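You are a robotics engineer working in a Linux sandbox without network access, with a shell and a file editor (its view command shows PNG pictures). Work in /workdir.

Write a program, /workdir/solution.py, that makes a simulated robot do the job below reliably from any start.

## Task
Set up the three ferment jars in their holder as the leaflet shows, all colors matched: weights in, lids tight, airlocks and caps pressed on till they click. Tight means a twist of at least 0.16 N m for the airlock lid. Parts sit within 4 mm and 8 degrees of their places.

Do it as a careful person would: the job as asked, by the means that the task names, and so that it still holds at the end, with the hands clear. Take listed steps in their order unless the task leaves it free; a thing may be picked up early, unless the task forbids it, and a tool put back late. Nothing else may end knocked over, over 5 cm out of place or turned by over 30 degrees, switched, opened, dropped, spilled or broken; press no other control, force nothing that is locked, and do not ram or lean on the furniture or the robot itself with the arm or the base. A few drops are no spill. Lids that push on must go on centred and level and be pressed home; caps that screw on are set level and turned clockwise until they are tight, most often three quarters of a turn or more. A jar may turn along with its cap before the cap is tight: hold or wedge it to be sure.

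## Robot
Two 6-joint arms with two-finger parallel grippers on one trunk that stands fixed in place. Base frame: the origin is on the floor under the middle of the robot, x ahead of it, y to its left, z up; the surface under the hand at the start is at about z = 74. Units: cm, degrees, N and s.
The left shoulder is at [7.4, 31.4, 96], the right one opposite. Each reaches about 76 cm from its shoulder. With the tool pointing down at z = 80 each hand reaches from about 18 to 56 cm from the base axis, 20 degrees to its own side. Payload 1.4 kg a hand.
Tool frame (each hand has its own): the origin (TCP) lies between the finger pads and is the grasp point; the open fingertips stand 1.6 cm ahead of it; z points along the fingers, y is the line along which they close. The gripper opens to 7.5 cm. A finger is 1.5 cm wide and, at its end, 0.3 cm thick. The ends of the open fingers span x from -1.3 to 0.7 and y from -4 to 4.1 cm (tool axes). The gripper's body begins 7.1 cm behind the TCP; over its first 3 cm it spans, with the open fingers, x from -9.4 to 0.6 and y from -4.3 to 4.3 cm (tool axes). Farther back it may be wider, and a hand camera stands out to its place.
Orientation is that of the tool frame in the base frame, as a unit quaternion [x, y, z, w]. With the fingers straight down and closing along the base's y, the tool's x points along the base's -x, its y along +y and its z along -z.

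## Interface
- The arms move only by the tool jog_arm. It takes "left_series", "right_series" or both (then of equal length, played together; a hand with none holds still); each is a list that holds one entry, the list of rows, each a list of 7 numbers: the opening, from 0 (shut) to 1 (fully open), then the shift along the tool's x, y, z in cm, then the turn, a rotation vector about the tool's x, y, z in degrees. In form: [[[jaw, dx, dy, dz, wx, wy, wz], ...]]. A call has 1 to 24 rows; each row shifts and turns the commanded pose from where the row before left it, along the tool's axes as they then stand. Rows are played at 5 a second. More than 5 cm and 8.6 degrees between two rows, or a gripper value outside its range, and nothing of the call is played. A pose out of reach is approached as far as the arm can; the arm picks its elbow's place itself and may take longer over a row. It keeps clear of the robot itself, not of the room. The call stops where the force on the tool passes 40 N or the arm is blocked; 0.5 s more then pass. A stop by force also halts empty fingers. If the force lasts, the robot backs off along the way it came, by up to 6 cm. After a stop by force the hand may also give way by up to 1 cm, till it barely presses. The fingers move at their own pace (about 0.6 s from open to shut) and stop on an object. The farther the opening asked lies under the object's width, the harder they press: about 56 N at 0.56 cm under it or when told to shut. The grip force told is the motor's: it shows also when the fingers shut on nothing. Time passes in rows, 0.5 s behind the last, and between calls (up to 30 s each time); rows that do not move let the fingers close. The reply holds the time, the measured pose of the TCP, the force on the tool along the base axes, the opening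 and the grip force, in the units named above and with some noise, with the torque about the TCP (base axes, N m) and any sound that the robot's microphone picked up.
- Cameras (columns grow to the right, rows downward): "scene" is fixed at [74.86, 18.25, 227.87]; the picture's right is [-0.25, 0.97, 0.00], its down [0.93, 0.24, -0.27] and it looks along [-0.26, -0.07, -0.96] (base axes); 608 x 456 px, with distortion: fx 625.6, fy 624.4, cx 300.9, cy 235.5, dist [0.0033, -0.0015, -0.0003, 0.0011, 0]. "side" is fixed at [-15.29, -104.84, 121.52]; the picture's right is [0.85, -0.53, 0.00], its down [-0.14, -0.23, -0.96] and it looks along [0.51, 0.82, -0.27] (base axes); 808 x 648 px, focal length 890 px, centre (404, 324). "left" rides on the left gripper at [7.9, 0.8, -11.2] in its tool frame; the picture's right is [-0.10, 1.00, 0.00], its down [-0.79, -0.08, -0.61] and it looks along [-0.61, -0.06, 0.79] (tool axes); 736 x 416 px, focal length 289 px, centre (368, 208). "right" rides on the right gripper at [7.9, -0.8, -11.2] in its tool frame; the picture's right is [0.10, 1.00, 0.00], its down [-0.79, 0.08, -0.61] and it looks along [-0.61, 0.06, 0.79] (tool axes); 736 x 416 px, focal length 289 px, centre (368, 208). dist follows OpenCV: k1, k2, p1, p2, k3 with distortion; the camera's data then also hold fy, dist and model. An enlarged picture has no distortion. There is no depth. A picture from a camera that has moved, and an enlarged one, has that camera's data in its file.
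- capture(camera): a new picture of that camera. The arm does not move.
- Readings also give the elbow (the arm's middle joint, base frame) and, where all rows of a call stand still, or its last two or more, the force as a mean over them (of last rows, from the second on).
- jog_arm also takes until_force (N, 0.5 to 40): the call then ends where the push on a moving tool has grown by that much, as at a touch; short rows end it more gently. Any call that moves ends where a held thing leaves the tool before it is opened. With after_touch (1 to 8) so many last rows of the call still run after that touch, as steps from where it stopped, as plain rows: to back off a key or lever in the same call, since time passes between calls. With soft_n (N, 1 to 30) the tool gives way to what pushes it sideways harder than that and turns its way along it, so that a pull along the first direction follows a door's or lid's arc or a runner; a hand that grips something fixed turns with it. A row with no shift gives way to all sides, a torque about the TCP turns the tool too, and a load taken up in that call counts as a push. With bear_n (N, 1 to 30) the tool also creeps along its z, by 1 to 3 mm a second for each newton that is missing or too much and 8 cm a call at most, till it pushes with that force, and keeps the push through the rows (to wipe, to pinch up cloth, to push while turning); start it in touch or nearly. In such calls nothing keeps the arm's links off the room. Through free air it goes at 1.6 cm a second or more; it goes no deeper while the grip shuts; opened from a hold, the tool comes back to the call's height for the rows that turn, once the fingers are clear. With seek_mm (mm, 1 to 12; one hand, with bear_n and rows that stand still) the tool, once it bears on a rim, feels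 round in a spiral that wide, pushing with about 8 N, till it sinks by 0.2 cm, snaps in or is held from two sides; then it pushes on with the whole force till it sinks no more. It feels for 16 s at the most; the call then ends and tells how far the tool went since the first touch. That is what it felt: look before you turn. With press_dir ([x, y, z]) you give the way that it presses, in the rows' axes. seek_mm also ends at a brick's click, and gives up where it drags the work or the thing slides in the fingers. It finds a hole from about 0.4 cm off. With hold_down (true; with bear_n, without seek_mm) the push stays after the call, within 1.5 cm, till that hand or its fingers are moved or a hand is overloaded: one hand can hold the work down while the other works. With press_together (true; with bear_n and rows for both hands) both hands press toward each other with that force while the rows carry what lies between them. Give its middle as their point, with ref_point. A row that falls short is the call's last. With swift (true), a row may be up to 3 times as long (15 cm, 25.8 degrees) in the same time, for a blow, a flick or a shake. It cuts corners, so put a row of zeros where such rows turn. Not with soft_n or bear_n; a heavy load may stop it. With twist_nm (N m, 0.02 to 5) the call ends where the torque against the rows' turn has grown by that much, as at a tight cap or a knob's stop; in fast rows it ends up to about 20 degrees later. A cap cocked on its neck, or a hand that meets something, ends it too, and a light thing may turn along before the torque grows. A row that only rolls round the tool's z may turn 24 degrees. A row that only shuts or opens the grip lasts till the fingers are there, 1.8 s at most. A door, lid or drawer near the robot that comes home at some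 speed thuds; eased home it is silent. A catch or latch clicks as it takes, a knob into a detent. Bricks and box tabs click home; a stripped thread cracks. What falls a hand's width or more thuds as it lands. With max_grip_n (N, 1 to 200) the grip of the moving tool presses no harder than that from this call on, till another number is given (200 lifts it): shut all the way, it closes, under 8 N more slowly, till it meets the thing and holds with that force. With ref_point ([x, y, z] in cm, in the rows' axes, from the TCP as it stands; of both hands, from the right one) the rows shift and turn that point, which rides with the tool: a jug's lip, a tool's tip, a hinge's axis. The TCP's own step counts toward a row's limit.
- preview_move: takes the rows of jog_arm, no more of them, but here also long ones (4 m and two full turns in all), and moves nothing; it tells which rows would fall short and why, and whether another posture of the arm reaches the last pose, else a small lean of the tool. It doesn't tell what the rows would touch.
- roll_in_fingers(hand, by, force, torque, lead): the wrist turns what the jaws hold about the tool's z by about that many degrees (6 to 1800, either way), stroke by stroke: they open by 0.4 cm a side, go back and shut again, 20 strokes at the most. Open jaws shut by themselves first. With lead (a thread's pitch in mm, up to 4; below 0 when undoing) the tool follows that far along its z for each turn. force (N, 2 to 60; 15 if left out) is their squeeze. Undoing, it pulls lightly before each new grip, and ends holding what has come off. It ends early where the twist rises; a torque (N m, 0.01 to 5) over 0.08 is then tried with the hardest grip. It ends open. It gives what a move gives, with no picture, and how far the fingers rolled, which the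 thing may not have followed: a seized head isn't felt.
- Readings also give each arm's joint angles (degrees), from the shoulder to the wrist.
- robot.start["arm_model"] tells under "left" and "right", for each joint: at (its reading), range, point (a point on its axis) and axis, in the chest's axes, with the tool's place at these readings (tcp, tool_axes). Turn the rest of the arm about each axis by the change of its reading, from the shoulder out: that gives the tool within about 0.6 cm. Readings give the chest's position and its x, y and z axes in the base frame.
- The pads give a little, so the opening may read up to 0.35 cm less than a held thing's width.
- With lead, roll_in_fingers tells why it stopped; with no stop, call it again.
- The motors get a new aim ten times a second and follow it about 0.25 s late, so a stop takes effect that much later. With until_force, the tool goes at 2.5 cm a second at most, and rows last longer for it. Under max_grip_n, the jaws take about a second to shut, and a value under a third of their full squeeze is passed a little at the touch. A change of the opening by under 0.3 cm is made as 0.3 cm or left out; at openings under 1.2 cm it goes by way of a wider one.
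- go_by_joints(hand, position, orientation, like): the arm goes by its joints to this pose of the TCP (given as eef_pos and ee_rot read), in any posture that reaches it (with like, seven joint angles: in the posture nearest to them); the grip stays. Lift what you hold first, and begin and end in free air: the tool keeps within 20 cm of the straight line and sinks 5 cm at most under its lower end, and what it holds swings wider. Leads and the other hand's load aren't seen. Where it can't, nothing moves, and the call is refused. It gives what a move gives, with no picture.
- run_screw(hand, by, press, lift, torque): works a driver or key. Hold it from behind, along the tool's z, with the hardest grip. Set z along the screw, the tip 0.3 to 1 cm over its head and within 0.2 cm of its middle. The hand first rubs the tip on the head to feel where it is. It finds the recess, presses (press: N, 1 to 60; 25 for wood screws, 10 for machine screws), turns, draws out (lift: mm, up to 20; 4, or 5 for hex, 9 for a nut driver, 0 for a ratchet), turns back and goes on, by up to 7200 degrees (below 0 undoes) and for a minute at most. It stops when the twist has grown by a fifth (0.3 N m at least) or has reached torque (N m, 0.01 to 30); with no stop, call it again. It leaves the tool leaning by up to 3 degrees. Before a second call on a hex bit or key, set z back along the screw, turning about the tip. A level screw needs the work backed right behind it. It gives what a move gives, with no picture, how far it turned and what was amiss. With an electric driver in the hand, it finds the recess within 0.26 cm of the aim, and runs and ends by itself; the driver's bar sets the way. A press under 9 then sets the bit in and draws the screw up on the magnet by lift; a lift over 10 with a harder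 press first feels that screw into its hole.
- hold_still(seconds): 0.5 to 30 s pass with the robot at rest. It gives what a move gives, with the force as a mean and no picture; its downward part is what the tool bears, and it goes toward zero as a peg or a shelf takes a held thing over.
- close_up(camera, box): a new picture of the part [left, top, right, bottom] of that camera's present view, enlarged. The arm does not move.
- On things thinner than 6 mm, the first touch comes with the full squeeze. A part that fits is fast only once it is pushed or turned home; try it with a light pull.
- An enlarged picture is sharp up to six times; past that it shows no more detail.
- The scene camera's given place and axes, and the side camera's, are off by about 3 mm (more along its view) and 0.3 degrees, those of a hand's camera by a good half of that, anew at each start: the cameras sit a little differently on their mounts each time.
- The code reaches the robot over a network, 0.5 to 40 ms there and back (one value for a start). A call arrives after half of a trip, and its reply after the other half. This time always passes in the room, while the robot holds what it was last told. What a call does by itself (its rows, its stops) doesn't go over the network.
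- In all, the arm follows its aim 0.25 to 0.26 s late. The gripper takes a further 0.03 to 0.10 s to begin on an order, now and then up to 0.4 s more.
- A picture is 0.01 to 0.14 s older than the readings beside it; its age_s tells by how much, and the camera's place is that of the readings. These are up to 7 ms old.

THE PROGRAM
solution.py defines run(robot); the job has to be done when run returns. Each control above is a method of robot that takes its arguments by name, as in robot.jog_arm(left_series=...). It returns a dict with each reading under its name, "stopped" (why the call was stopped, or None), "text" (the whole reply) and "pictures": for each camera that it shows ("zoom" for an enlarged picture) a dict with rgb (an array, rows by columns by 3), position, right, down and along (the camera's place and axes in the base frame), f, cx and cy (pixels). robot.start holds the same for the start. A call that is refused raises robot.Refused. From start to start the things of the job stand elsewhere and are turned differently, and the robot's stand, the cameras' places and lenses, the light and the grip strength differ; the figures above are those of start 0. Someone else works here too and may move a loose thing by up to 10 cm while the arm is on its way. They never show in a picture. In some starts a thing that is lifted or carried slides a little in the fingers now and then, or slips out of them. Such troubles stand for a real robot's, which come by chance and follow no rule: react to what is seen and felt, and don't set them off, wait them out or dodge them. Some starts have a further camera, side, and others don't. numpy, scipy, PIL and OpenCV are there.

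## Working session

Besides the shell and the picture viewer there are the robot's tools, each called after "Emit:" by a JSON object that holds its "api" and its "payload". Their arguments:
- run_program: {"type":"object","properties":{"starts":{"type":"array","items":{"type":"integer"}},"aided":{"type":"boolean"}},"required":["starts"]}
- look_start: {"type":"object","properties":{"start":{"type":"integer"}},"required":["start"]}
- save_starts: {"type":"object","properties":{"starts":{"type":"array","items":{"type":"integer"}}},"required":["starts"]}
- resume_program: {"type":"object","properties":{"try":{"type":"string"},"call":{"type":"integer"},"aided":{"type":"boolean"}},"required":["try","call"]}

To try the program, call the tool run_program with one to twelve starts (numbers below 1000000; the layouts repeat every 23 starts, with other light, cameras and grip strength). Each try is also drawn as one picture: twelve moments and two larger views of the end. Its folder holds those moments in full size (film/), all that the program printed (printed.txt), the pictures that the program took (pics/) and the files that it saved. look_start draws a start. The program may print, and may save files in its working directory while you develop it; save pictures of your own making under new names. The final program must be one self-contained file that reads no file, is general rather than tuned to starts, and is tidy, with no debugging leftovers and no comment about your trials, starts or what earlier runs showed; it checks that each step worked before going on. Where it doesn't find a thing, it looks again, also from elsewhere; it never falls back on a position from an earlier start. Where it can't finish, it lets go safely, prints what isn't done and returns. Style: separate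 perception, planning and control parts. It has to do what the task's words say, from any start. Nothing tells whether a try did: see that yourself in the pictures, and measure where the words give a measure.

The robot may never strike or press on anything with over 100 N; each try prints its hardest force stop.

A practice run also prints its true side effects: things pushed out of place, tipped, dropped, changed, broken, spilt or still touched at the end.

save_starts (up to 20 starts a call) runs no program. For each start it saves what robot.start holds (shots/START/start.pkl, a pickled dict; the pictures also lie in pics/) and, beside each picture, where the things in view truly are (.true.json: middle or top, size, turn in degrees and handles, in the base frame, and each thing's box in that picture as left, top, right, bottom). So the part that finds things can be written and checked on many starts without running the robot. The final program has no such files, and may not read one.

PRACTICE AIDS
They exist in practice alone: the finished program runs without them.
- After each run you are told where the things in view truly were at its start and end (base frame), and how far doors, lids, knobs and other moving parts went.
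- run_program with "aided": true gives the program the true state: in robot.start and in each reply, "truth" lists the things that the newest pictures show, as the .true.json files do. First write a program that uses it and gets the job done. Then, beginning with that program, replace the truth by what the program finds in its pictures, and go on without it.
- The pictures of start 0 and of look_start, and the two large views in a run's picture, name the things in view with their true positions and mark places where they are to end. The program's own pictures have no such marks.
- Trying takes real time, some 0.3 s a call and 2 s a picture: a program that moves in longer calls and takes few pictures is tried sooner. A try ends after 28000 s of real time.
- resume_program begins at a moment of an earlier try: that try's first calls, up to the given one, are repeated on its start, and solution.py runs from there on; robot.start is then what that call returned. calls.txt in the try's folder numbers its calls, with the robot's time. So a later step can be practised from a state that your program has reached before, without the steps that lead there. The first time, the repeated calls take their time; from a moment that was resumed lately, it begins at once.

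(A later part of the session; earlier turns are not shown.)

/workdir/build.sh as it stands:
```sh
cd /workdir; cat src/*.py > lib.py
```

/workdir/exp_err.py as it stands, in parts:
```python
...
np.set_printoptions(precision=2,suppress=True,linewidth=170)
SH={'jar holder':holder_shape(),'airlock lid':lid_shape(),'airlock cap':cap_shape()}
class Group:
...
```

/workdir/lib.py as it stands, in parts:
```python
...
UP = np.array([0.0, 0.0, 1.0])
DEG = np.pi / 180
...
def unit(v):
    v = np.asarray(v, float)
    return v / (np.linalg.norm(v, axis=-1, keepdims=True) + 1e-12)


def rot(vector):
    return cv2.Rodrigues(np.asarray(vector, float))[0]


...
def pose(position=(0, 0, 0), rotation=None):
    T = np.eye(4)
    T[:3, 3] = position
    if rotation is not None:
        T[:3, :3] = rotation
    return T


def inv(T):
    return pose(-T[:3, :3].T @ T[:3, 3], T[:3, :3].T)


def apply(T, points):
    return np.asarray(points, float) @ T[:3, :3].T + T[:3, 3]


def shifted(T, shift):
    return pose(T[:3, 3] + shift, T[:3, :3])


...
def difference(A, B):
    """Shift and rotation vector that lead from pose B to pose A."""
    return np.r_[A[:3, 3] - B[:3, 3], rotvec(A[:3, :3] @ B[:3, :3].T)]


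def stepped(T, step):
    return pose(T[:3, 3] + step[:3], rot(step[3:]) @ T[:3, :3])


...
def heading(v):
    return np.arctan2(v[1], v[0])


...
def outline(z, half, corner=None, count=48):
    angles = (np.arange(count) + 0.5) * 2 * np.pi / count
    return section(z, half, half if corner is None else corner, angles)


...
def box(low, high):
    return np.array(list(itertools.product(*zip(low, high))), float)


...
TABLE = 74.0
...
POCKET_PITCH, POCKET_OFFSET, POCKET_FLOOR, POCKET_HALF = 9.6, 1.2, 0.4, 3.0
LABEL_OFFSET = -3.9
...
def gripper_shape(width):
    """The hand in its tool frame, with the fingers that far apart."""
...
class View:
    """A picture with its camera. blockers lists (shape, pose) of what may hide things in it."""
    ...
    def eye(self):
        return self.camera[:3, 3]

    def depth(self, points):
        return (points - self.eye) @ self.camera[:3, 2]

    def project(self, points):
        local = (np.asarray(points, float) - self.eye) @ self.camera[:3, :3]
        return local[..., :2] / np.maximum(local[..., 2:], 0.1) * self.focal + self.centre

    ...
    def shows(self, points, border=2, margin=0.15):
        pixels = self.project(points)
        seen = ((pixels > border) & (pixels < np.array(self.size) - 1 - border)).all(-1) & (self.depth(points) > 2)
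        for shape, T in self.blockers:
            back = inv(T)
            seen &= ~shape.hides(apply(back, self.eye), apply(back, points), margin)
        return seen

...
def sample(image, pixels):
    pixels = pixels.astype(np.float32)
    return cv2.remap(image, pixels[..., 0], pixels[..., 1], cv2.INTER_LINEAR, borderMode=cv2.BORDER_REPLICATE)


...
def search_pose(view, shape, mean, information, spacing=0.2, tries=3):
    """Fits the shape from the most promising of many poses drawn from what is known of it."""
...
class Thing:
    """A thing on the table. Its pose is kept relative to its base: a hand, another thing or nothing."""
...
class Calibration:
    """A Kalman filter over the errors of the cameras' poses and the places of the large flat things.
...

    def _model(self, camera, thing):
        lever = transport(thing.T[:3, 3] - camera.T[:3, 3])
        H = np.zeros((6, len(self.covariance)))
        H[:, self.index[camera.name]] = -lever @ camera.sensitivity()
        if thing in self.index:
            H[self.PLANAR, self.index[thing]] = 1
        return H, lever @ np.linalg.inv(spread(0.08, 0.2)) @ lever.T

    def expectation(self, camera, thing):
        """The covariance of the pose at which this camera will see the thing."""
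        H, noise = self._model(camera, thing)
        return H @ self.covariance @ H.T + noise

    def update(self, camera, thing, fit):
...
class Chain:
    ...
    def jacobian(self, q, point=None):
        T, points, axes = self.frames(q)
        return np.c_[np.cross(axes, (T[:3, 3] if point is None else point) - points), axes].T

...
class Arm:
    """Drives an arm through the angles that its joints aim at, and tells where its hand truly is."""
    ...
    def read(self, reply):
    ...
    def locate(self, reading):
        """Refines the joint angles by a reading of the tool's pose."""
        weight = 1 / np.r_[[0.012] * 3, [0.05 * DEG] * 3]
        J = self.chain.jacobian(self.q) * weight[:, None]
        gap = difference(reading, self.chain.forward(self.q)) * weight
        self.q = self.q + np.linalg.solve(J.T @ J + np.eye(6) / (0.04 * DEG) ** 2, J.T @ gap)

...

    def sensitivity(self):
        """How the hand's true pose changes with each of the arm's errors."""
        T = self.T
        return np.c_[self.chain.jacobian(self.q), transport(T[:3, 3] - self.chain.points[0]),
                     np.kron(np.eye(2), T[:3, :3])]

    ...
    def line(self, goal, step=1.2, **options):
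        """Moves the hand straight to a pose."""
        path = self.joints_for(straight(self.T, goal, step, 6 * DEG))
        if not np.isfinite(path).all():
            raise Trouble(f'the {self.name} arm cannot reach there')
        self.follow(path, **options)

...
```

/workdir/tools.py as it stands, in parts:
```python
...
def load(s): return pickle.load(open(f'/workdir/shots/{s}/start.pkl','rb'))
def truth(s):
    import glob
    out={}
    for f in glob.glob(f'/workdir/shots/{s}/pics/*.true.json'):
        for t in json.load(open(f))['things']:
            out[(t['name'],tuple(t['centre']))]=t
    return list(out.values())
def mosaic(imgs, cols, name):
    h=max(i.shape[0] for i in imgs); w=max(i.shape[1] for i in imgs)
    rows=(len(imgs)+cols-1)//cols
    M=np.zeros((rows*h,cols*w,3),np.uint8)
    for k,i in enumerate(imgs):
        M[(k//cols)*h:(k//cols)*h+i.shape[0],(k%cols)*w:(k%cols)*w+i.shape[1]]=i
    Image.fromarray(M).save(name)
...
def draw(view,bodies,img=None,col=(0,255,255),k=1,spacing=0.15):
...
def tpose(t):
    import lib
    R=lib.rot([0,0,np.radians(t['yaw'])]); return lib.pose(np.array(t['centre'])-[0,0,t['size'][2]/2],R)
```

```bash
cd /workdir && cat > src/d_detect.py <<'E'


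# ======================================================================================
# Perception: finding things by their colours
# ======================================================================================

TABLE_COLOUR = np.array([0.93, 1.0, 0.89])
TABLE_AREA = ((16.0, -62.0), (84.0, 76.0))


def table_grid(low, high, z, step):
    x, y = (np.arange(a, b + step / 2, step) for a, b in zip(low, high))
    return np.dstack([*np.meshgrid(x, y), np.full((len(y), len(x)), z)])


def colour_balance(views):
    """The gains of red, green and blue that give the table its true colour in one camera's pictures."""
    grid = table_grid((20, -35), (60, 55), TABLE, 1.5).reshape(-1, 3)
    colours = np.vstack([sample(v.rgb, v.project(grid)[None])[0][v.shows(grid)] for v in views]) + 1.0
    ratios = colours / colours[:, 1:2] / TABLE_COLOUR
    table = (np.abs(ratios - 1).max(1) < 0.17) & (colours[:, 1] > 50)
    return 1 / np.median(ratios[table], axis=0) if table.sum() > 30 else np.ones(3)


def ramp(x, low, high):
    return np.clip((x - low) / (high - low), 0, 1)


def paint_maps(rgb):
    """For each paint, how much each pixel looks like it, from 0 to 1."""
    hue, saturation, value = cv2.split(cv2.cvtColor(rgb, cv2.COLOR_RGB2HSV))
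    lit = ramp(value, 12, 25)

    def tint(hues, saturations):
        around = (hue - hues[0]) % 360 + hues[0]
        return lit * np.minimum(np.minimum(ramp(around, *hues[:2]), ramp(around, hues[3], hues[2])), ramp(saturation, *saturations))

    return {
        'green': tint((75, 90, 130, 145), (0.2, 0.32)),
        'purple': tint((270, 290, 352, 362), (0.12, 0.24)),
        'orange': tint((2, 12, 27, 33), (0.3, 0.42)),
        'wood': tint((8, 16, 46, 54), (0.28, 0.4)),
        'table': tint((60, 80, 170, 190), (0.0, 0.05)) * ramp(saturation, 0.42, 0.3),
        'white': ramp(saturation, 0.25, 0.15) * ramp(value, 110, 150) * (1 - tint((60, 80, 170, 190), (0.02, 0.07))),
    }


def silhouette(points, to_pixels, image, value):
    corners = cv2.convexHull(np.round(np.clip(to_pixels(points), -2000, 4000) * 16).astype(np.int32))
    cv2.fillConvexPoly(image, corners, value, shift=4)


def open_pixels(view):
    """1 where no blocker covers the picture."""
    mask = np.ones(view.size[::-1], np.float32)
    for shape, T in view.blockers:
        for hull in shape.hulls:
            points = apply(T, hull.points)
            if view.depth(points).min() > 1:
                silhouette(points, view.project, mask, 0)
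    return cv2.erode(mask, np.ones((3, 3)))


class Sight:
    """The paints that one picture shows: +1 where a paint is seen, -1 where it is not, 0 where hidden."""

    def __init__(self, view, gains):
        self.view = view
        self.open = open_pixels(view)
        self.paints = paint_maps(cv2.GaussianBlur(view.rgb.astype(np.float32), (0, 0), 0.8) * gains.astype(np.float32))

    def seen_from_above(self, grid, paints):
        pixels = self.view.project(grid)
        inside = ((pixels > 0) & (pixels < np.array(self.view.size) - 1)).all(-1) & (self.view.depth(grid) > 3)
        weight = inside * sample(self.open, pixels) * ramp(unit(self.view.eye - grid)[..., 2], 0.35, 0.6)
        return {paint: ((2 * sample(self.paints[paint], pixels) - 1) * weight).astype(np.float32) for paint in paints}, weight


def find_flat(sights, pattern, z, yaws, step=0.5):
    """The best pose for a flat pattern of (low corner, high corner, paint, weight), and its score up to 1."""
    grid = table_grid(*TABLE_AREA, z, step)
    paints = {patch[2] for patch in pattern}
    seen = [sight.seen_from_above(grid, paints) for sight in sights]
    total = np.maximum(sum(weight for _, weight in seen), 0.5)
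    maps = {paint: (sum(m[paint] for m, _ in seen) / total).astype(np.float32) for paint in paints}
    half = int(max(np.linalg.norm(box(*patch[:2]), axis=1).max() for patch in pattern) / step) + 1
    best = (-np.inf, None)
    for yaw in yaws:
        R = rot(UP * yaw)
        kernels = np.zeros((len(pattern), 2 * half + 1, 2 * half + 1), np.float32)
        for kernel, (low, high, _, weight) in zip(kernels, pattern):
            silhouette(box(low, high), lambda p: p @ R[:2, :2].T / step + half, kernel, 1)
            kernel *= weight / kernel.sum() / sum(abs(patch[3]) for patch in pattern)
        score = sum(cv2.filter2D(maps[paint], -1, sum(k for k, patch in zip(kernels, pattern) if patch[2] == paint),
                                 borderType=cv2.BORDER_CONSTANT) for paint in paints)
        at = np.unravel_index(score.argmax(), score.shape)
        best = max(best, (score[at], pose((*grid[at][:2], TABLE), R)), key=lambda pair: pair[0])
    return best[1], best[0]


def board_pattern(x, y):
    """A wooden board with bare table round it."""
    inner = [((-x, -y), (x, 1.5 - y)), ((-x, y - 1.5), (x, y)), ((-x, -y), (1.5 - x, y)), ((x - 1.5, -y), (x, y))]
    outer = [((-x, -y - 2), (x, -y - 0.5)), ((-x, y + 0.5), (x, y + 2)), ((-x - 2, -y), (-x - 0.5, y)), ((x + 0.5, -y), (x + 2, y))]
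    return ([((-x, -y), (x, y), 'wood', 2)] + [(*patch, 'wood', 1) for patch in inner]
            + [(*patch, 'table', 1) for patch in outer])


HOLDER_PATTERN = board_pattern(14.5, 5.5) + [
    ((k * POCKET_PITCH - 3, LABEL_OFFSET - 0.9), (k * POCKET_PITCH + 3, LABEL_OFFSET + 0.9), colour, 3)
    for k, colour in zip((-1, 0), ('green', 'purple'))]
LEAFLET_PATTERN = [((0.5, -20), (2.5, 20), 'white', 3), ((-2.5, -20), (-0.5, 20), 'table', 3),
                   ((0.5, -20), (2.5, -17), 'white', 0.5), ((0.5, 17), (2.5, 20), 'white', 0.5),
                   ((0.5, -26), (2, -23), 'white', -0.5), ((0.5, 23), (2, 26), 'white', -0.5)]
E
sh build.sh; cat > exp_det.py <<'E'
import sys; sys.path.insert(0,'/workdir')
from tools import *
from lib import *
import time
np.set_printoptions(precision=2,suppress=True,linewidth=170)
class R: pass
class Scene:
    name='scene'
    def __init__(s,T,cal): s.n=T; s.e=cal.errors['scene']
    @property
    def T(s): return stepped(s.n,s.e)
    def sensitivity(s): return np.eye(6)
out={}
for s in (23,24,25,27,28,29,32,33):
    L=pickle.load(open(f'runs/009_start{s}/log.pkl','rb')); r=R(); r.start=L['start']
    T=truth(s%23); H=tpose([t for t in T if t['name']=='jar holder'][0])
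    marks=[Thing(k) for k in('holder','jar tray','parts tray')]
    cal=Calibration(marks); cams={n:Arm(r,n,cal) for n in('left','right')}; cams['scene']=Scene(View(r.start['pictures']['scene']).camera,cal)
    def view(e):
        c=cams[e['cam']]
        if e['cam']=='scene': return View(e['pic'],c.T)
        c.q=e['q']; c.locate(View(e['pic']).camera@inv(c.mount))
        return View(e['pic'],c.T@c.mount,[(gripper_shape(e['width']),c.T)])
    t0=time.time()
    gains={n:colour_balance([view(e) for e in L['log'] if e['cam']==n]) for n in cams}
    S=[Sight(view(e),gains[e['cam']]) for e in L['log'] if e['cam']=='scene']
    marks[0].T,a=find_flat(S,HOLDER_PATTERN,75.8,np.arange(0,360,4)*DEG)
    print(s,'holder',a,difference(marks[0].T,H)[[0,1,5]]/(1,1,DEG))
    for m,(x,y) in ((marks[2],(11,13)),(marks[1],(10,13))):
        m.T,a=find_flat(S,board_pattern(x,y),74.8,np.arange(-45,45,3)*DEG); print('  ',m,a,m.T[:2,3],heading(m.T[:3,0])/DEG)
    print(time.time()-t0)
E
python3 exp_det.py
```

```text
23 holder 0.4306082 [-0.3  0.1 -2. ]
   parts tray 0.6513956 [ 48.5 -16.5] 0.0
   jar tray 0.5222664 [48.5 44.5] 0.0
4.129353284835815
24 holder 0.12434376 [   6.7  -25.6 -141. ]
   parts tray 0.5242322 [ 54. -18.] 0.0
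   jar tray 0.5804336 [53.5 43.5] 0.0
3.528618574142456
25 holder 0.5235104 [ 0.3  0.2 -2. ]
   parts tray 0.64166635 [ 54.  -31.5] 0.0
   jar tray 0.6247232 [54. 30.] 0.0
3.408628463745117
27 holder 0.4569836 [-0.5  0.6 -0. ]
   parts tray 0.68447894 [ 53. -16.] 0.0
   jar tray 0.5993607 [ 54. -16.] 0.0
5.1421685218811035
28 holder 0.46071702 [ 0.5 -0.5  2. ]
   parts tray 0.6302612 [ 49. -12.] 0.0
   jar tray 0.5337122 [ 50. -12.] 0.0
3.503960609436035
29 holder 0.46182618 [-0.5  0.1 -0. ]
   parts tray 0.55258656 [ 53. -16.] -3.0
   jar tray 0.5325842 [ 54. -16.] -3.0
3.4311912059783936
32 holder 0.43849614 [ 0.2 -0.5 -2. ]
   parts tray 0.57124346 [ 53.5 -18.5] 0.0
   jar tray 0.6693844 [54.  44.5] 0.0
3.4960784912109375
33 holder 0.5054492 [ 0.3  0.5 -2. ]
   parts tray 0.7030604 [ 49. -31.] 0.0
   jar tray 0.63541913 [ 50. -31.] 0.0
3.5619781017303467
```

```bash
cd /workdir && python3 - <<'E'
s=open('src/g_control.py').read()
s=s.replace('''    def sensitivity(self):
        """How the hand's true pose changes with each of the arm's errors."""
        T = self.T
        return np.c_[self.chain.jacobian(self.q), transport''','''    def sensitivity(self, q):
        """How the hand's true pose changes with each of the arm's errors."""
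        T = self.pose_at(q)
        return np.c_[self.chain.jacobian(q), transport''')
open('src/g_control.py','w').write(s)
s=open('src/e_model.py').read()
s=s.replace('camera.sensitivity()','shot.sensitivity()').replace('camera.T','shot.T').replace('camera.name','shot.camera.name').replace('(self, camera, thing','(self, shot, thing').replace('_model(camera','_model(shot').replace('at which this camera will see the thing','at which this shot will show the thing')
s+='''

class SceneCamera:
    """The fixed camera, described like an arm that never moves."""

    name, q, width, mount = 'scene', None, None, np.eye(4)

    def __init__(self, picture, calibration):
        self.given, self.errors = View(picture).camera, calibration.errors['scene']

    def pose_at(self, _):
        return stepped(self.given, self.errors)

    def sensitivity(self, _):
        return np.eye(6)


class Shot:
    """A picture and the posture it was taken in, so that its camera's pose follows the calibration."""

    def __init__(self, camera, picture):
        self.camera, self.q, self._view = camera, camera.q, View(picture)
        self.hand = None if camera.width is None else gripper_shape(camera.width)

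    @property
    def T(self):
        return self.camera.pose_at(self.q)

    def sensitivity(self):
        return self.camera.sensitivity(self.q)

    def view(self, things=()):
        """The picture, with the hand and these things as what may hide others."""
        self._view.camera = self.T @ self.camera.mount
        self._view.blockers = [(thing.shape, thing.T) for thing in things] + [(self.hand, self.T)] * bool(self.hand)
        return self._view
'''
open('src/e_model.py','w').write(s)
E
sh build.sh; cat > exp_det.py <<'E'
import sys; sys.path.insert(0,'/workdir')
from tools import *
from lib import *
import time
np.set_printoptions(precision=2,suppress=True,linewidth=170)
class R: pass
def setup(s,run='009'):
    L=pickle.load(open(f'runs/{run}_start{s}/log.pkl','rb')); r=R(); r.start=L['start']
    marks=[Thing(k) for k in('holder','jar tray','parts tray')]
    cal=Calibration(marks); cams={n:Arm(r,n,cal) for n in('left','right')}; cams['scene']=SceneCamera(r.start['pictures']['scene'],cal)
    shots=[]
    for e in L['log']:
        c=cams[e['cam']]
        if e['cam']!='scene': c.q=e['q']; c.width=e['width']; c.locate(View(e['pic']).camera@inv(c.mount))
        shots.append(Shot(c,e['pic']))
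    return marks,cal,cams,shots
if __name__=='__main__':
  ims=[]
  for s in (23,24,25,27,28,29,32,33):
    marks,cal,cams,shots=setup(s)
    T=truth(s%23); H=tpose([t for t in T if t['name']=='jar holder'][0])
    t0=time.time()
    gains={n:colour_balance([x.view() for x in shots if x.camera.name==n]) for n in cams}
    S=[Sight(x.view(),gains[x.camera.name]) for x in shots[:3]]
    marks[0].T=H
    for m,(x,y),sg in ((marks[2],(11,13),S[:2]),(marks[1],(10,13),S[2:])):
        m.T,a=find_flat(sg,board_pattern(x,y),74.8,np.arange(-6,7,3)*DEG)
    for k,x in enumerate(shots):
        o=[]
        for m in sorted(marks,key=lambda m:np.linalg.norm(m.T[:3,3]-x.view().eye)):
            v=x.view(); f=search_pose(v,m.shape,m.T,np.linalg.inv(cal.expectation(x,m)),0.5)
            if f.length>25:
                o.append('%s %.2f/%d/%.0f'%(m.kind[0],f.score,f.length,f.surprise))
                if f.score>0.3: cal.update(x,m,f)
        print('   ',x.camera.name,*o)
    print(s,difference(marks[0].T,H)[[0,1,5]]/(1,1,DEG),[(m.T[:2,3],round(heading(m.T[:3,0])/DEG,1)) for m in marks[1:]],time.time()-t0)
    if s in(24,29): ims+=[draw(x.view(),[(m.shape,m.T) for m in marks])[:416] for x in shots[1::2]]+[draw(shots[8].view(),[(m.shape,m.T) for m in marks])]
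    pickle.dump((cal.errors,[m.T for m in marks],gains),open(f'tmp/cal{s}.pkl','wb'))
  mosaic(ims,2,'tmp/a.png')
E
python3 exp_det.py | awk '{ if ($0 ~ /^ /) printf "%s;", $0; else print "\n"$0 }' | sed 's/    / /g'
```

```text
 scene p 0.67/124/1; scene p 0.66/118/0 h 0.73/237/0 j 0.68/60/0; scene h 0.72/221/0 j 0.67/102/0; left j 0.57/52/5 h 0.68/66/19; left h 0.76/194/15 j 0.36/91/4 p 0.57/101/3; left h 0.73/110/1 p 0.58/112/4; right p 0.66/68/3; right p 0.59/87/3 h 0.82/199/4; right p 0.62/78/4 h 0.82/215/2 j 0.52/79/11;
23 [-0.04 -0.19 -0.17] [(array([47.18, 44.17]), np.float64(-0.1)), (array([ 48.63, -16.59]), np.float64(0.0))] 4.8428120613098145
 scene p 0.60/129/3; scene j 0.80/42/0 h 0.58/237/1 p 0.59/96/1; scene j 0.70/103/0 h 0.67/74/0; left j 0.56/83/11 h 0.78/54/7; left h 0.74/211/25 j 0.59/97/4 p 0.61/114/2; left h 0.70/142/3 p 0.64/94/2; right p 0.56/80/2; right p 0.68/71/3 h 0.79/184/3 j 0.60/46/1; right p 0.59/89/5 h 0.80/212/1 j 0.61/80/1;
24 [-0.23 -0.68 -0.01] [(array([53.82, 43.71]), np.float64(-0.1)), (array([ 53.71, -17.2 ]), np.float64(-0.2))] 4.8815577030181885
 scene p 0.72/122/0; scene h 0.83/213/4 j 0.73/69/0; scene j 0.71/66/0; left j 0.58/58/1 h 0.69/87/1; left j 0.70/74/4 h 0.72/200/8 p 0.58/81/4; left h 0.74/206/4 j 0.66/42/2 p 0.54/98/3; right p 0.66/97/7; right p 0.68/87/7 h 0.75/212/2 j 0.60/75/0; right p 0.60/59/3 h 0.79/160/1 j 0.59/83/2;
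25 [ 0. 0.01 -0.56] [(array([53.85, 29.35]), np.float64(-0.1)), (array([ 53.79, -31.42]), np.float64(-0.1))] 4.516499280929565
 scene p 0.69/120/1; scene h 0.78/239/1 j 0.66/42/0 p 0.72/97/0; scene h 0.80/101/0 j 0.67/96/0; left j 0.48/72/8 h 0.65/144/4; left h 0.69/139/4 j 0.50/98/4 p 0.61/106/1; left h 0.66/162/5 p 0.60/89/1; right p 0.69/78/4; right p 0.69/77/7 h 0.77/216/3 j 0.49/50/2; right p 0.71/75/6 h 0.80/175/2 j 0.53/78/2;
27 [-0.11 -0.01 -0.24] [(array([52.52, 43.95]), np.float64(-2.3)), (array([ 53.61, -16.39]), np.float64(-0.2))] 4.685546636581421
 scene p 0.73/125/0 h 0.73/88/0; scene p 0.73/125/0 h 0.79/236/1 j 0.59/54/0; scene h 0.79/231/1 j 0.57/101/0; left j 0.58/56/5 h 0.70/51/5; left h 0.65/221/10 j 0.53/94/4 p 0.58/110/1; left h 0.64/99/2 p 0.53/114/5; right p 0.57/56/1; right p 0.56/94/4 h 0.56/195/3 j 0.54/28/3; right p 0.55/82/3 h 0.56/193/6 j 0.56/77/2;
28 [ 0.44 -0.06  0.06] [(array([49.17, 49.25]), np.float64(-1.6)), (array([ 49.33, -11.36]), np.float64(0.1))] 4.599088668823242
 scene p 0.67/125/0 h 0.70/136/3; scene p 0.67/125/0 h 0.74/237/2 j 0.62/70/1; scene h 0.75/212/1 j 0.61/102/0; left j 0.54/82/7 h 0.82/146/11; left j 0.52/97/5 h 0.70/133/5 p 0.56/111/1; left h 0.79/214/8 p 0.61/88/3; right p 0.57/82/9; right p 0.68/75/7 h 0.69/189/4 j 0.53/54/1; right p 0.57/82/4 h 0.65/159/2 j 0.54/79/1;
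29 [-0.11 -0.55  0.32] [(array([53.62, 43.91]), np.float64(0.1)), (array([ 53.13, -16.72]), np.float64(-2.8))] 4.742285251617432
 scene p 0.64/126/3; scene j 0.64/37/0 h 0.80/236/1 p 0.59/99/0; scene j 0.65/97/0 h 0.76/179/1; left j 0.54/85/7 h 0.67/150/7; left h 0.71/110/2 j 0.51/97/4 p 0.52/107/3; left h 0.69/187/9 p 0.49/92/1; right p 0.54/83/11; right p 0.56/79/7 h 0.67/209/6 j 0.57/59/1; right p 0.49/75/4 h 0.69/173/2 j 0.56/79/3;
32 [-0.03 -0.18 -0.2 ] [(array([53.74, 44.09]), np.float64(-0.1)), (array([ 53.48, -18.31]), np.float64(-1.7))] 5.011544704437256
 scene h 0.86/140/0 p 0.73/124/1; scene j 0.65/67/0 h 0.85/230/0 p 0.73/43/0; scene j 0.68/102/0; left j 0.51/48/2; left j 0.53/83/27 h 0.74/215/9 p 0.61/84/2; left h 0.77/182/8 j 0.51/29/5 p 0.61/103/1; right p 0.72/75/2; right p 0.66/99/4 h 0.78/222/3 j 0.60/68/1; right h 0.78/196/7 p 0.68/42/0 j 0.66/81/2;
33 [-0.04 -0.07  0.12] [(array([48.63, 30.12]), np.float64(-3.3)), (array([ 48.73, -31.46]), np.float64(-0.2))] 4.558430194854736
```

View /workdir/tmp/a.png

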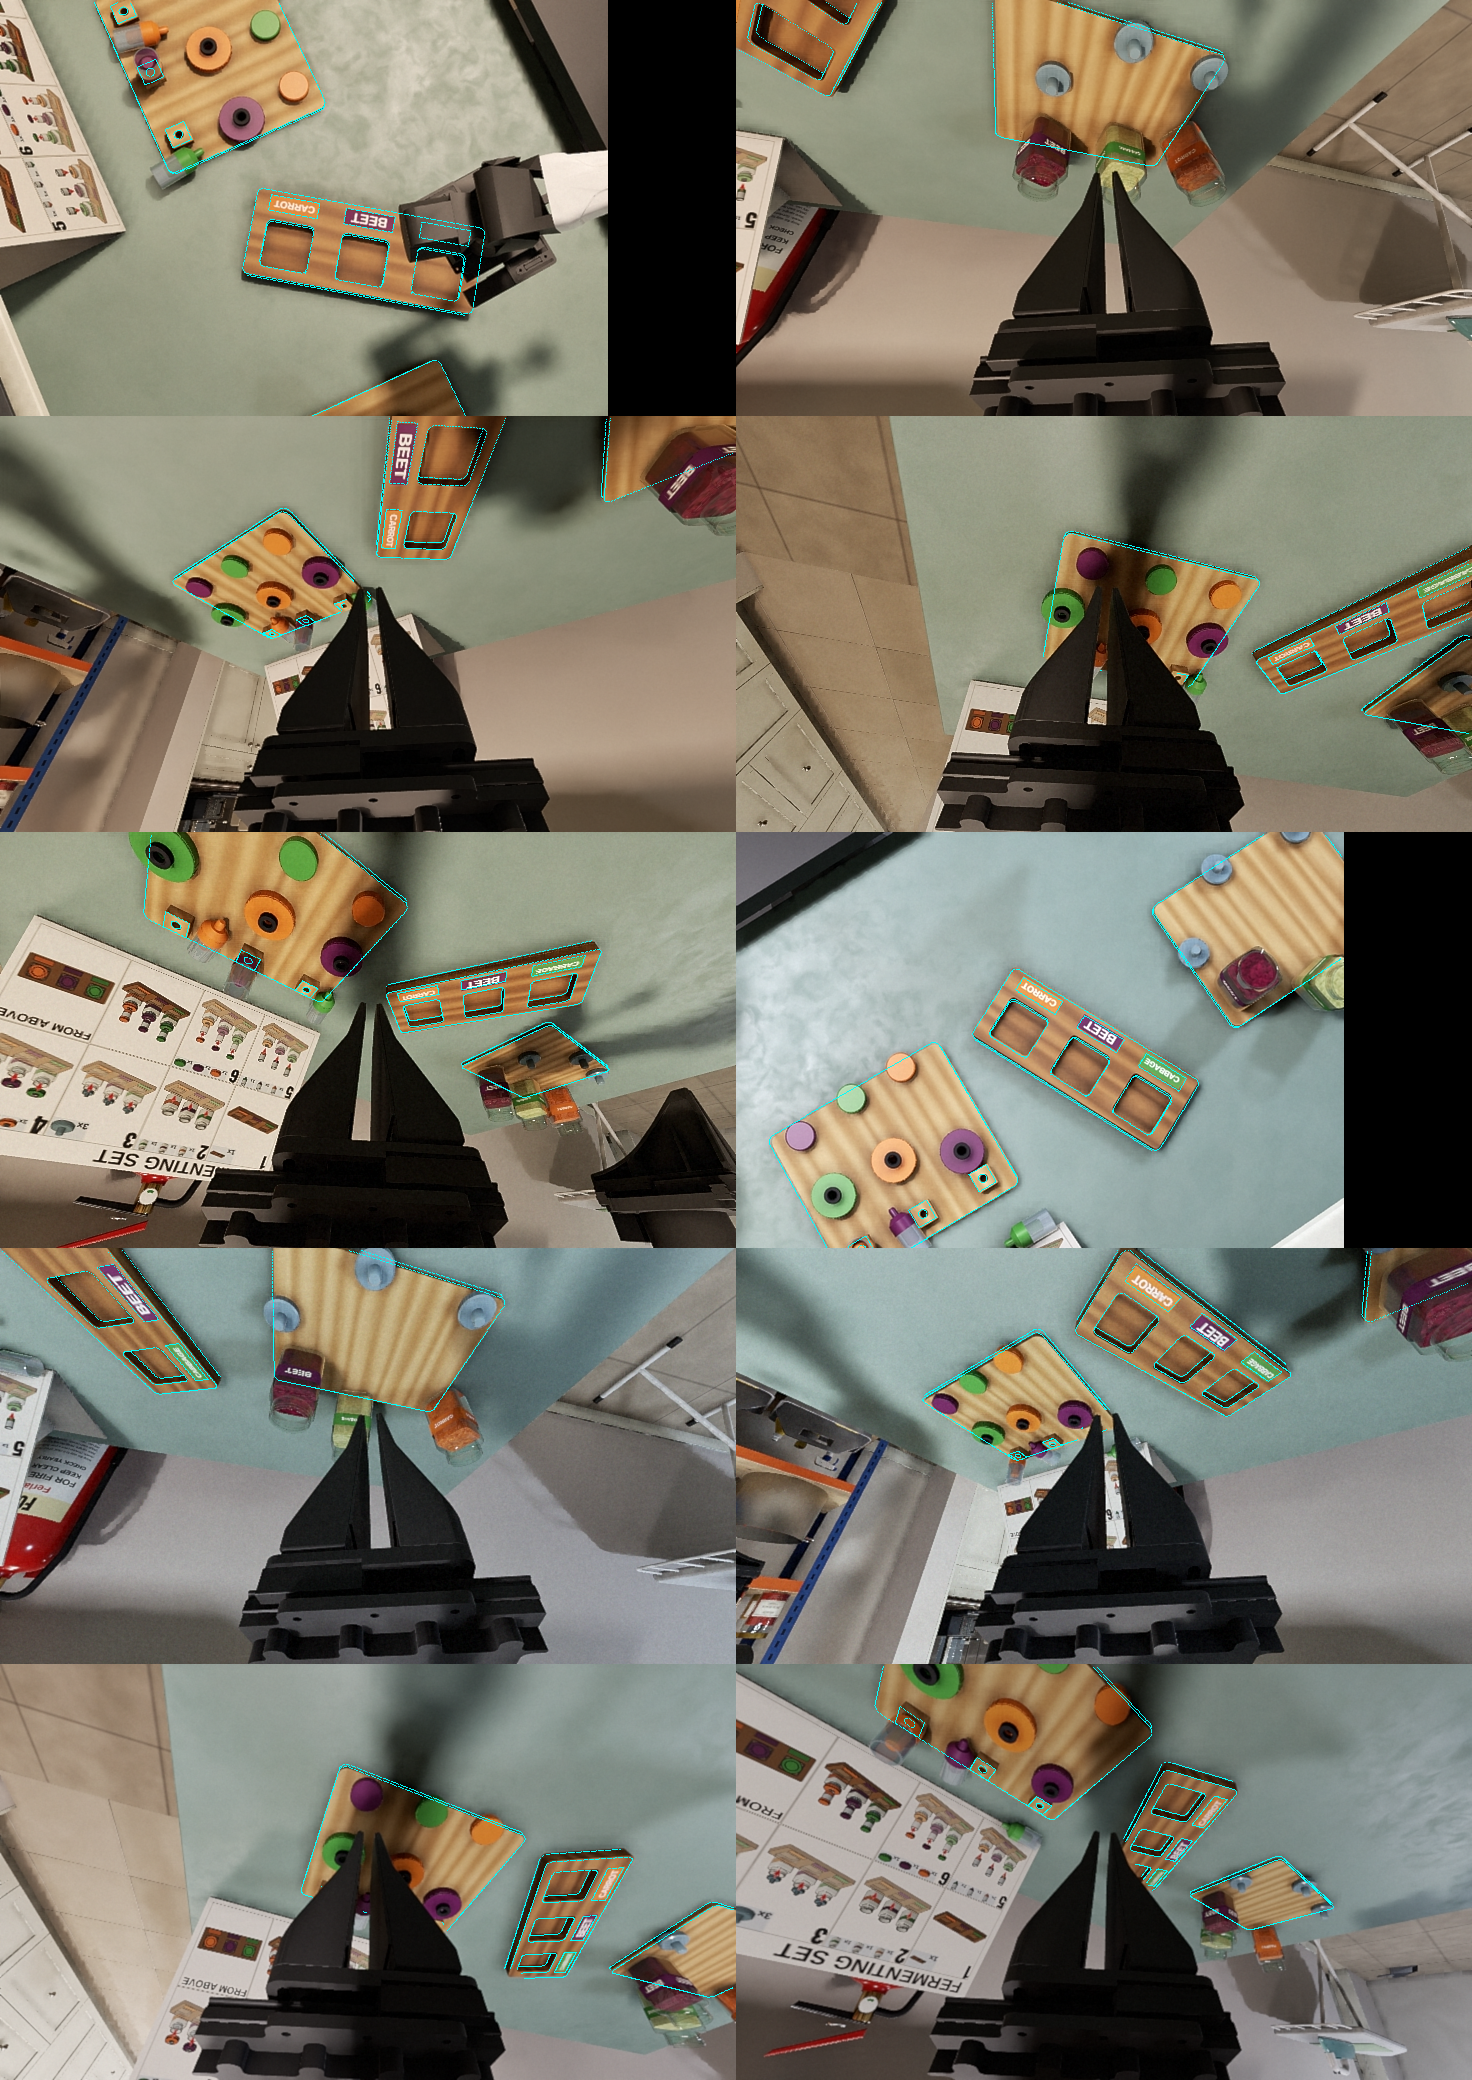

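```bash
cd /workdir && cat > exp_col.py <<'E'
from exp_det import *
D={}
def add(k,v,hsv,P,bl):
    P=np.array(P,float); v.blockers=bl; P=P[v.shows(P,margin=0.1)]; P=P[unit(v.eye-P)[:,2]>0.45]
    if len(P): D.setdefault(k,[]).append(sample(hsv,v.project(P)[None])[0])
for s in (23,24,25,27,28,29,32,33):
    marks,cal,cams,shots=setup(s); err,Ts,gains=pickle.load(open(f'tmp/cal{s}.pkl','rb'))
    for n in err: cal.errors[n][:]=err[n]
    import glob
    T=max((json.load(open(f))['things'] for f in glob.glob(f'shots/{s%23}/pics/*.true.json')),key=len)
    if len(T)<16: T=[e['truth'] for e in pickle.load(open(f'runs/009_start{s}/log.pkl','rb'))['log']]; T=max(T,key=len)
    if len(T)<16: print('skip',s); continue
    W=Ts[0]@inv(tpose(T[0])); cnt={}
    jars=[(SHAPES['jar'],W@tpose(t)) for t in T if 'ferment' in t['name']]
    for x in shots:
        v=x.view(); b0=list(v.blockers); hsv=cv2.cvtColor(cv2.GaussianBlur(v.rgb.astype('f4'),(0,0),.8)*gains[x.camera.name].astype('f4'),cv2.COLOR_RGB2HSV); cnt={}
        if s==24 and x.camera.name=='scene': continue
        for t in T[1:]:
            n=t['name']; i=cnt[n]=cnt.get(n,-1)+1
            if t['tilt']>5: continue
            P=W@tpose(t)
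            if n=='airlock lid': add(COLOURS[i],v,hsv,apply(P,outline(1.7,2.1,count=8)),b0+jars+[(SHAPES['lid'],shifted(P,-0.15*UP))]); add('black',v,hsv,apply(P,outline(2.5,.6,count=4)),b0+jars)
            if n=='airlock cap': add(COLOURS[i],v,hsv,apply(P,outline(1.35,1.0,count=8)),b0+jars)
            if n=='pickling weight': add('blue',v,hsv,apply(P,outline(1.1,1.2,count=8)),b0+jars)
            if 'ferment' in n: add(n.split()[0],v,hsv,apply(P,np.vstack([outline(7,1.5,count=8),outline(3,1.5,count=8)])),b0)
        add('tray',v,hsv,apply(Ts[1],table_grid((-2,-11),(0,11),.8,2).reshape(-1,3)),b0+jars)
        add('holder',v,hsv,apply(Ts[0],table_grid((-13,-2.3),(13,-2.3),1.8,2).reshape(-1,3)),b0+jars)
        add('table',v,hsv,table_grid((22,-35),(30,55),74,5).reshape(-1,3),b0+jars)
cols=dict(green=(0,160,0),purple=(150,0,150),orange=(255,100,0),blue=(0,0,255),black=(0,0,0),cabbage=(150,200,50),beet=(255,0,80),carrot=(200,0,0),tray=(200,180,0),holder=(110,70,30),table=(0,190,190))
im=np.full((1000,1500,3),255,np.uint8)
for k,v in D.items():
    v=np.vstack(v); h=(v[:,0]+90)%360-90 if k not in('purple','beet') else (v[:,0]+100)%360-100
    print(k,len(v),np.percentile(h,[3,20,50,80,97]),np.percentile(v[:,1],[3,20,50,80,97]),np.percentile(v[:,2],[3,50,97]))
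    for a,b in zip(h,v[:,1]): cv2.circle(im,(int((a+90)*4.5),int(990-b*980)),2,cols[k],-1)
for h in range(-90,241,10): cv2.putText(im,str(h),(int((h+90)*4.5)-8,15),0,0.4,(0,0,0)); cv2.line(im,(int((h+90)*4.5),20),(int((h+90)*4.5),30),(0,0,0))
for b in range(1,10): cv2.putText(im,'.%d'%b,(0,int(990-b*98)),0,0.4,(0,0,0))
Image.fromarray(im).save('tmp/a.png')
E
python3 exp_col.py
```

```text
green 633 [ 91.94  99.45 104.03 105.   105.91] [0.32 0.43 0.59 0.62 0.78] [ 57.51 161.08 205.6 ]
black 536 [-34.94   7.07  19.27  59.89 201.64] [0.11 0.17 0.26 0.47 0.73] [ 3.3  31.27 86.52]
purple 633 [-37.4  -35.07 -32.8  -26.69 -17.59] [0.23 0.41 0.64 0.68 0.82] [ 36.85 118.14 177.57]
orange 656 [20.79 25.67 29.26 30.9  32.86] [0.48 0.62 0.78 0.82 0.94] [102.97 218.31 254.25]
table 959 [ 31.49  87.44  96.5  109.43 126.82] [0.06 0.09 0.11 0.12 0.2 ] [ 52.08 159.98 200.68]
cabbage 257 [ 51.92  56.11  59.44  70.69 102.71] [0.31 0.35 0.39 0.46 0.79] [ 34.36 128.71 197.67]
beet 460 [-34.48 -13.08  -6.26  10.34 200.55] [0.18 0.45 0.56 0.68 0.82] [ 42.73  88.42 158.86]
blue 689 [154.48 178.97 186.2  192.42 196.79] [0.08 0.12 0.15 0.19 0.27] [ 39.3  133.5  173.96]
tray 808 [ 30.05  31.83  34.54  39.01 187.42] [0.09 0.43 0.51 0.58 0.67] [ 52.94 159.95 223.39]
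holder 615 [25.25 27.35 29.44 31.34 33.25] [0.52 0.55 0.58 0.61 0.66] [124.65 178.57 210.82]
carrot 192 [18.61 20.24 22.07 23.85 26.91] [0.51 0.7  0.76 0.83 0.9 ] [ 71.67 163.19 215.08]
```

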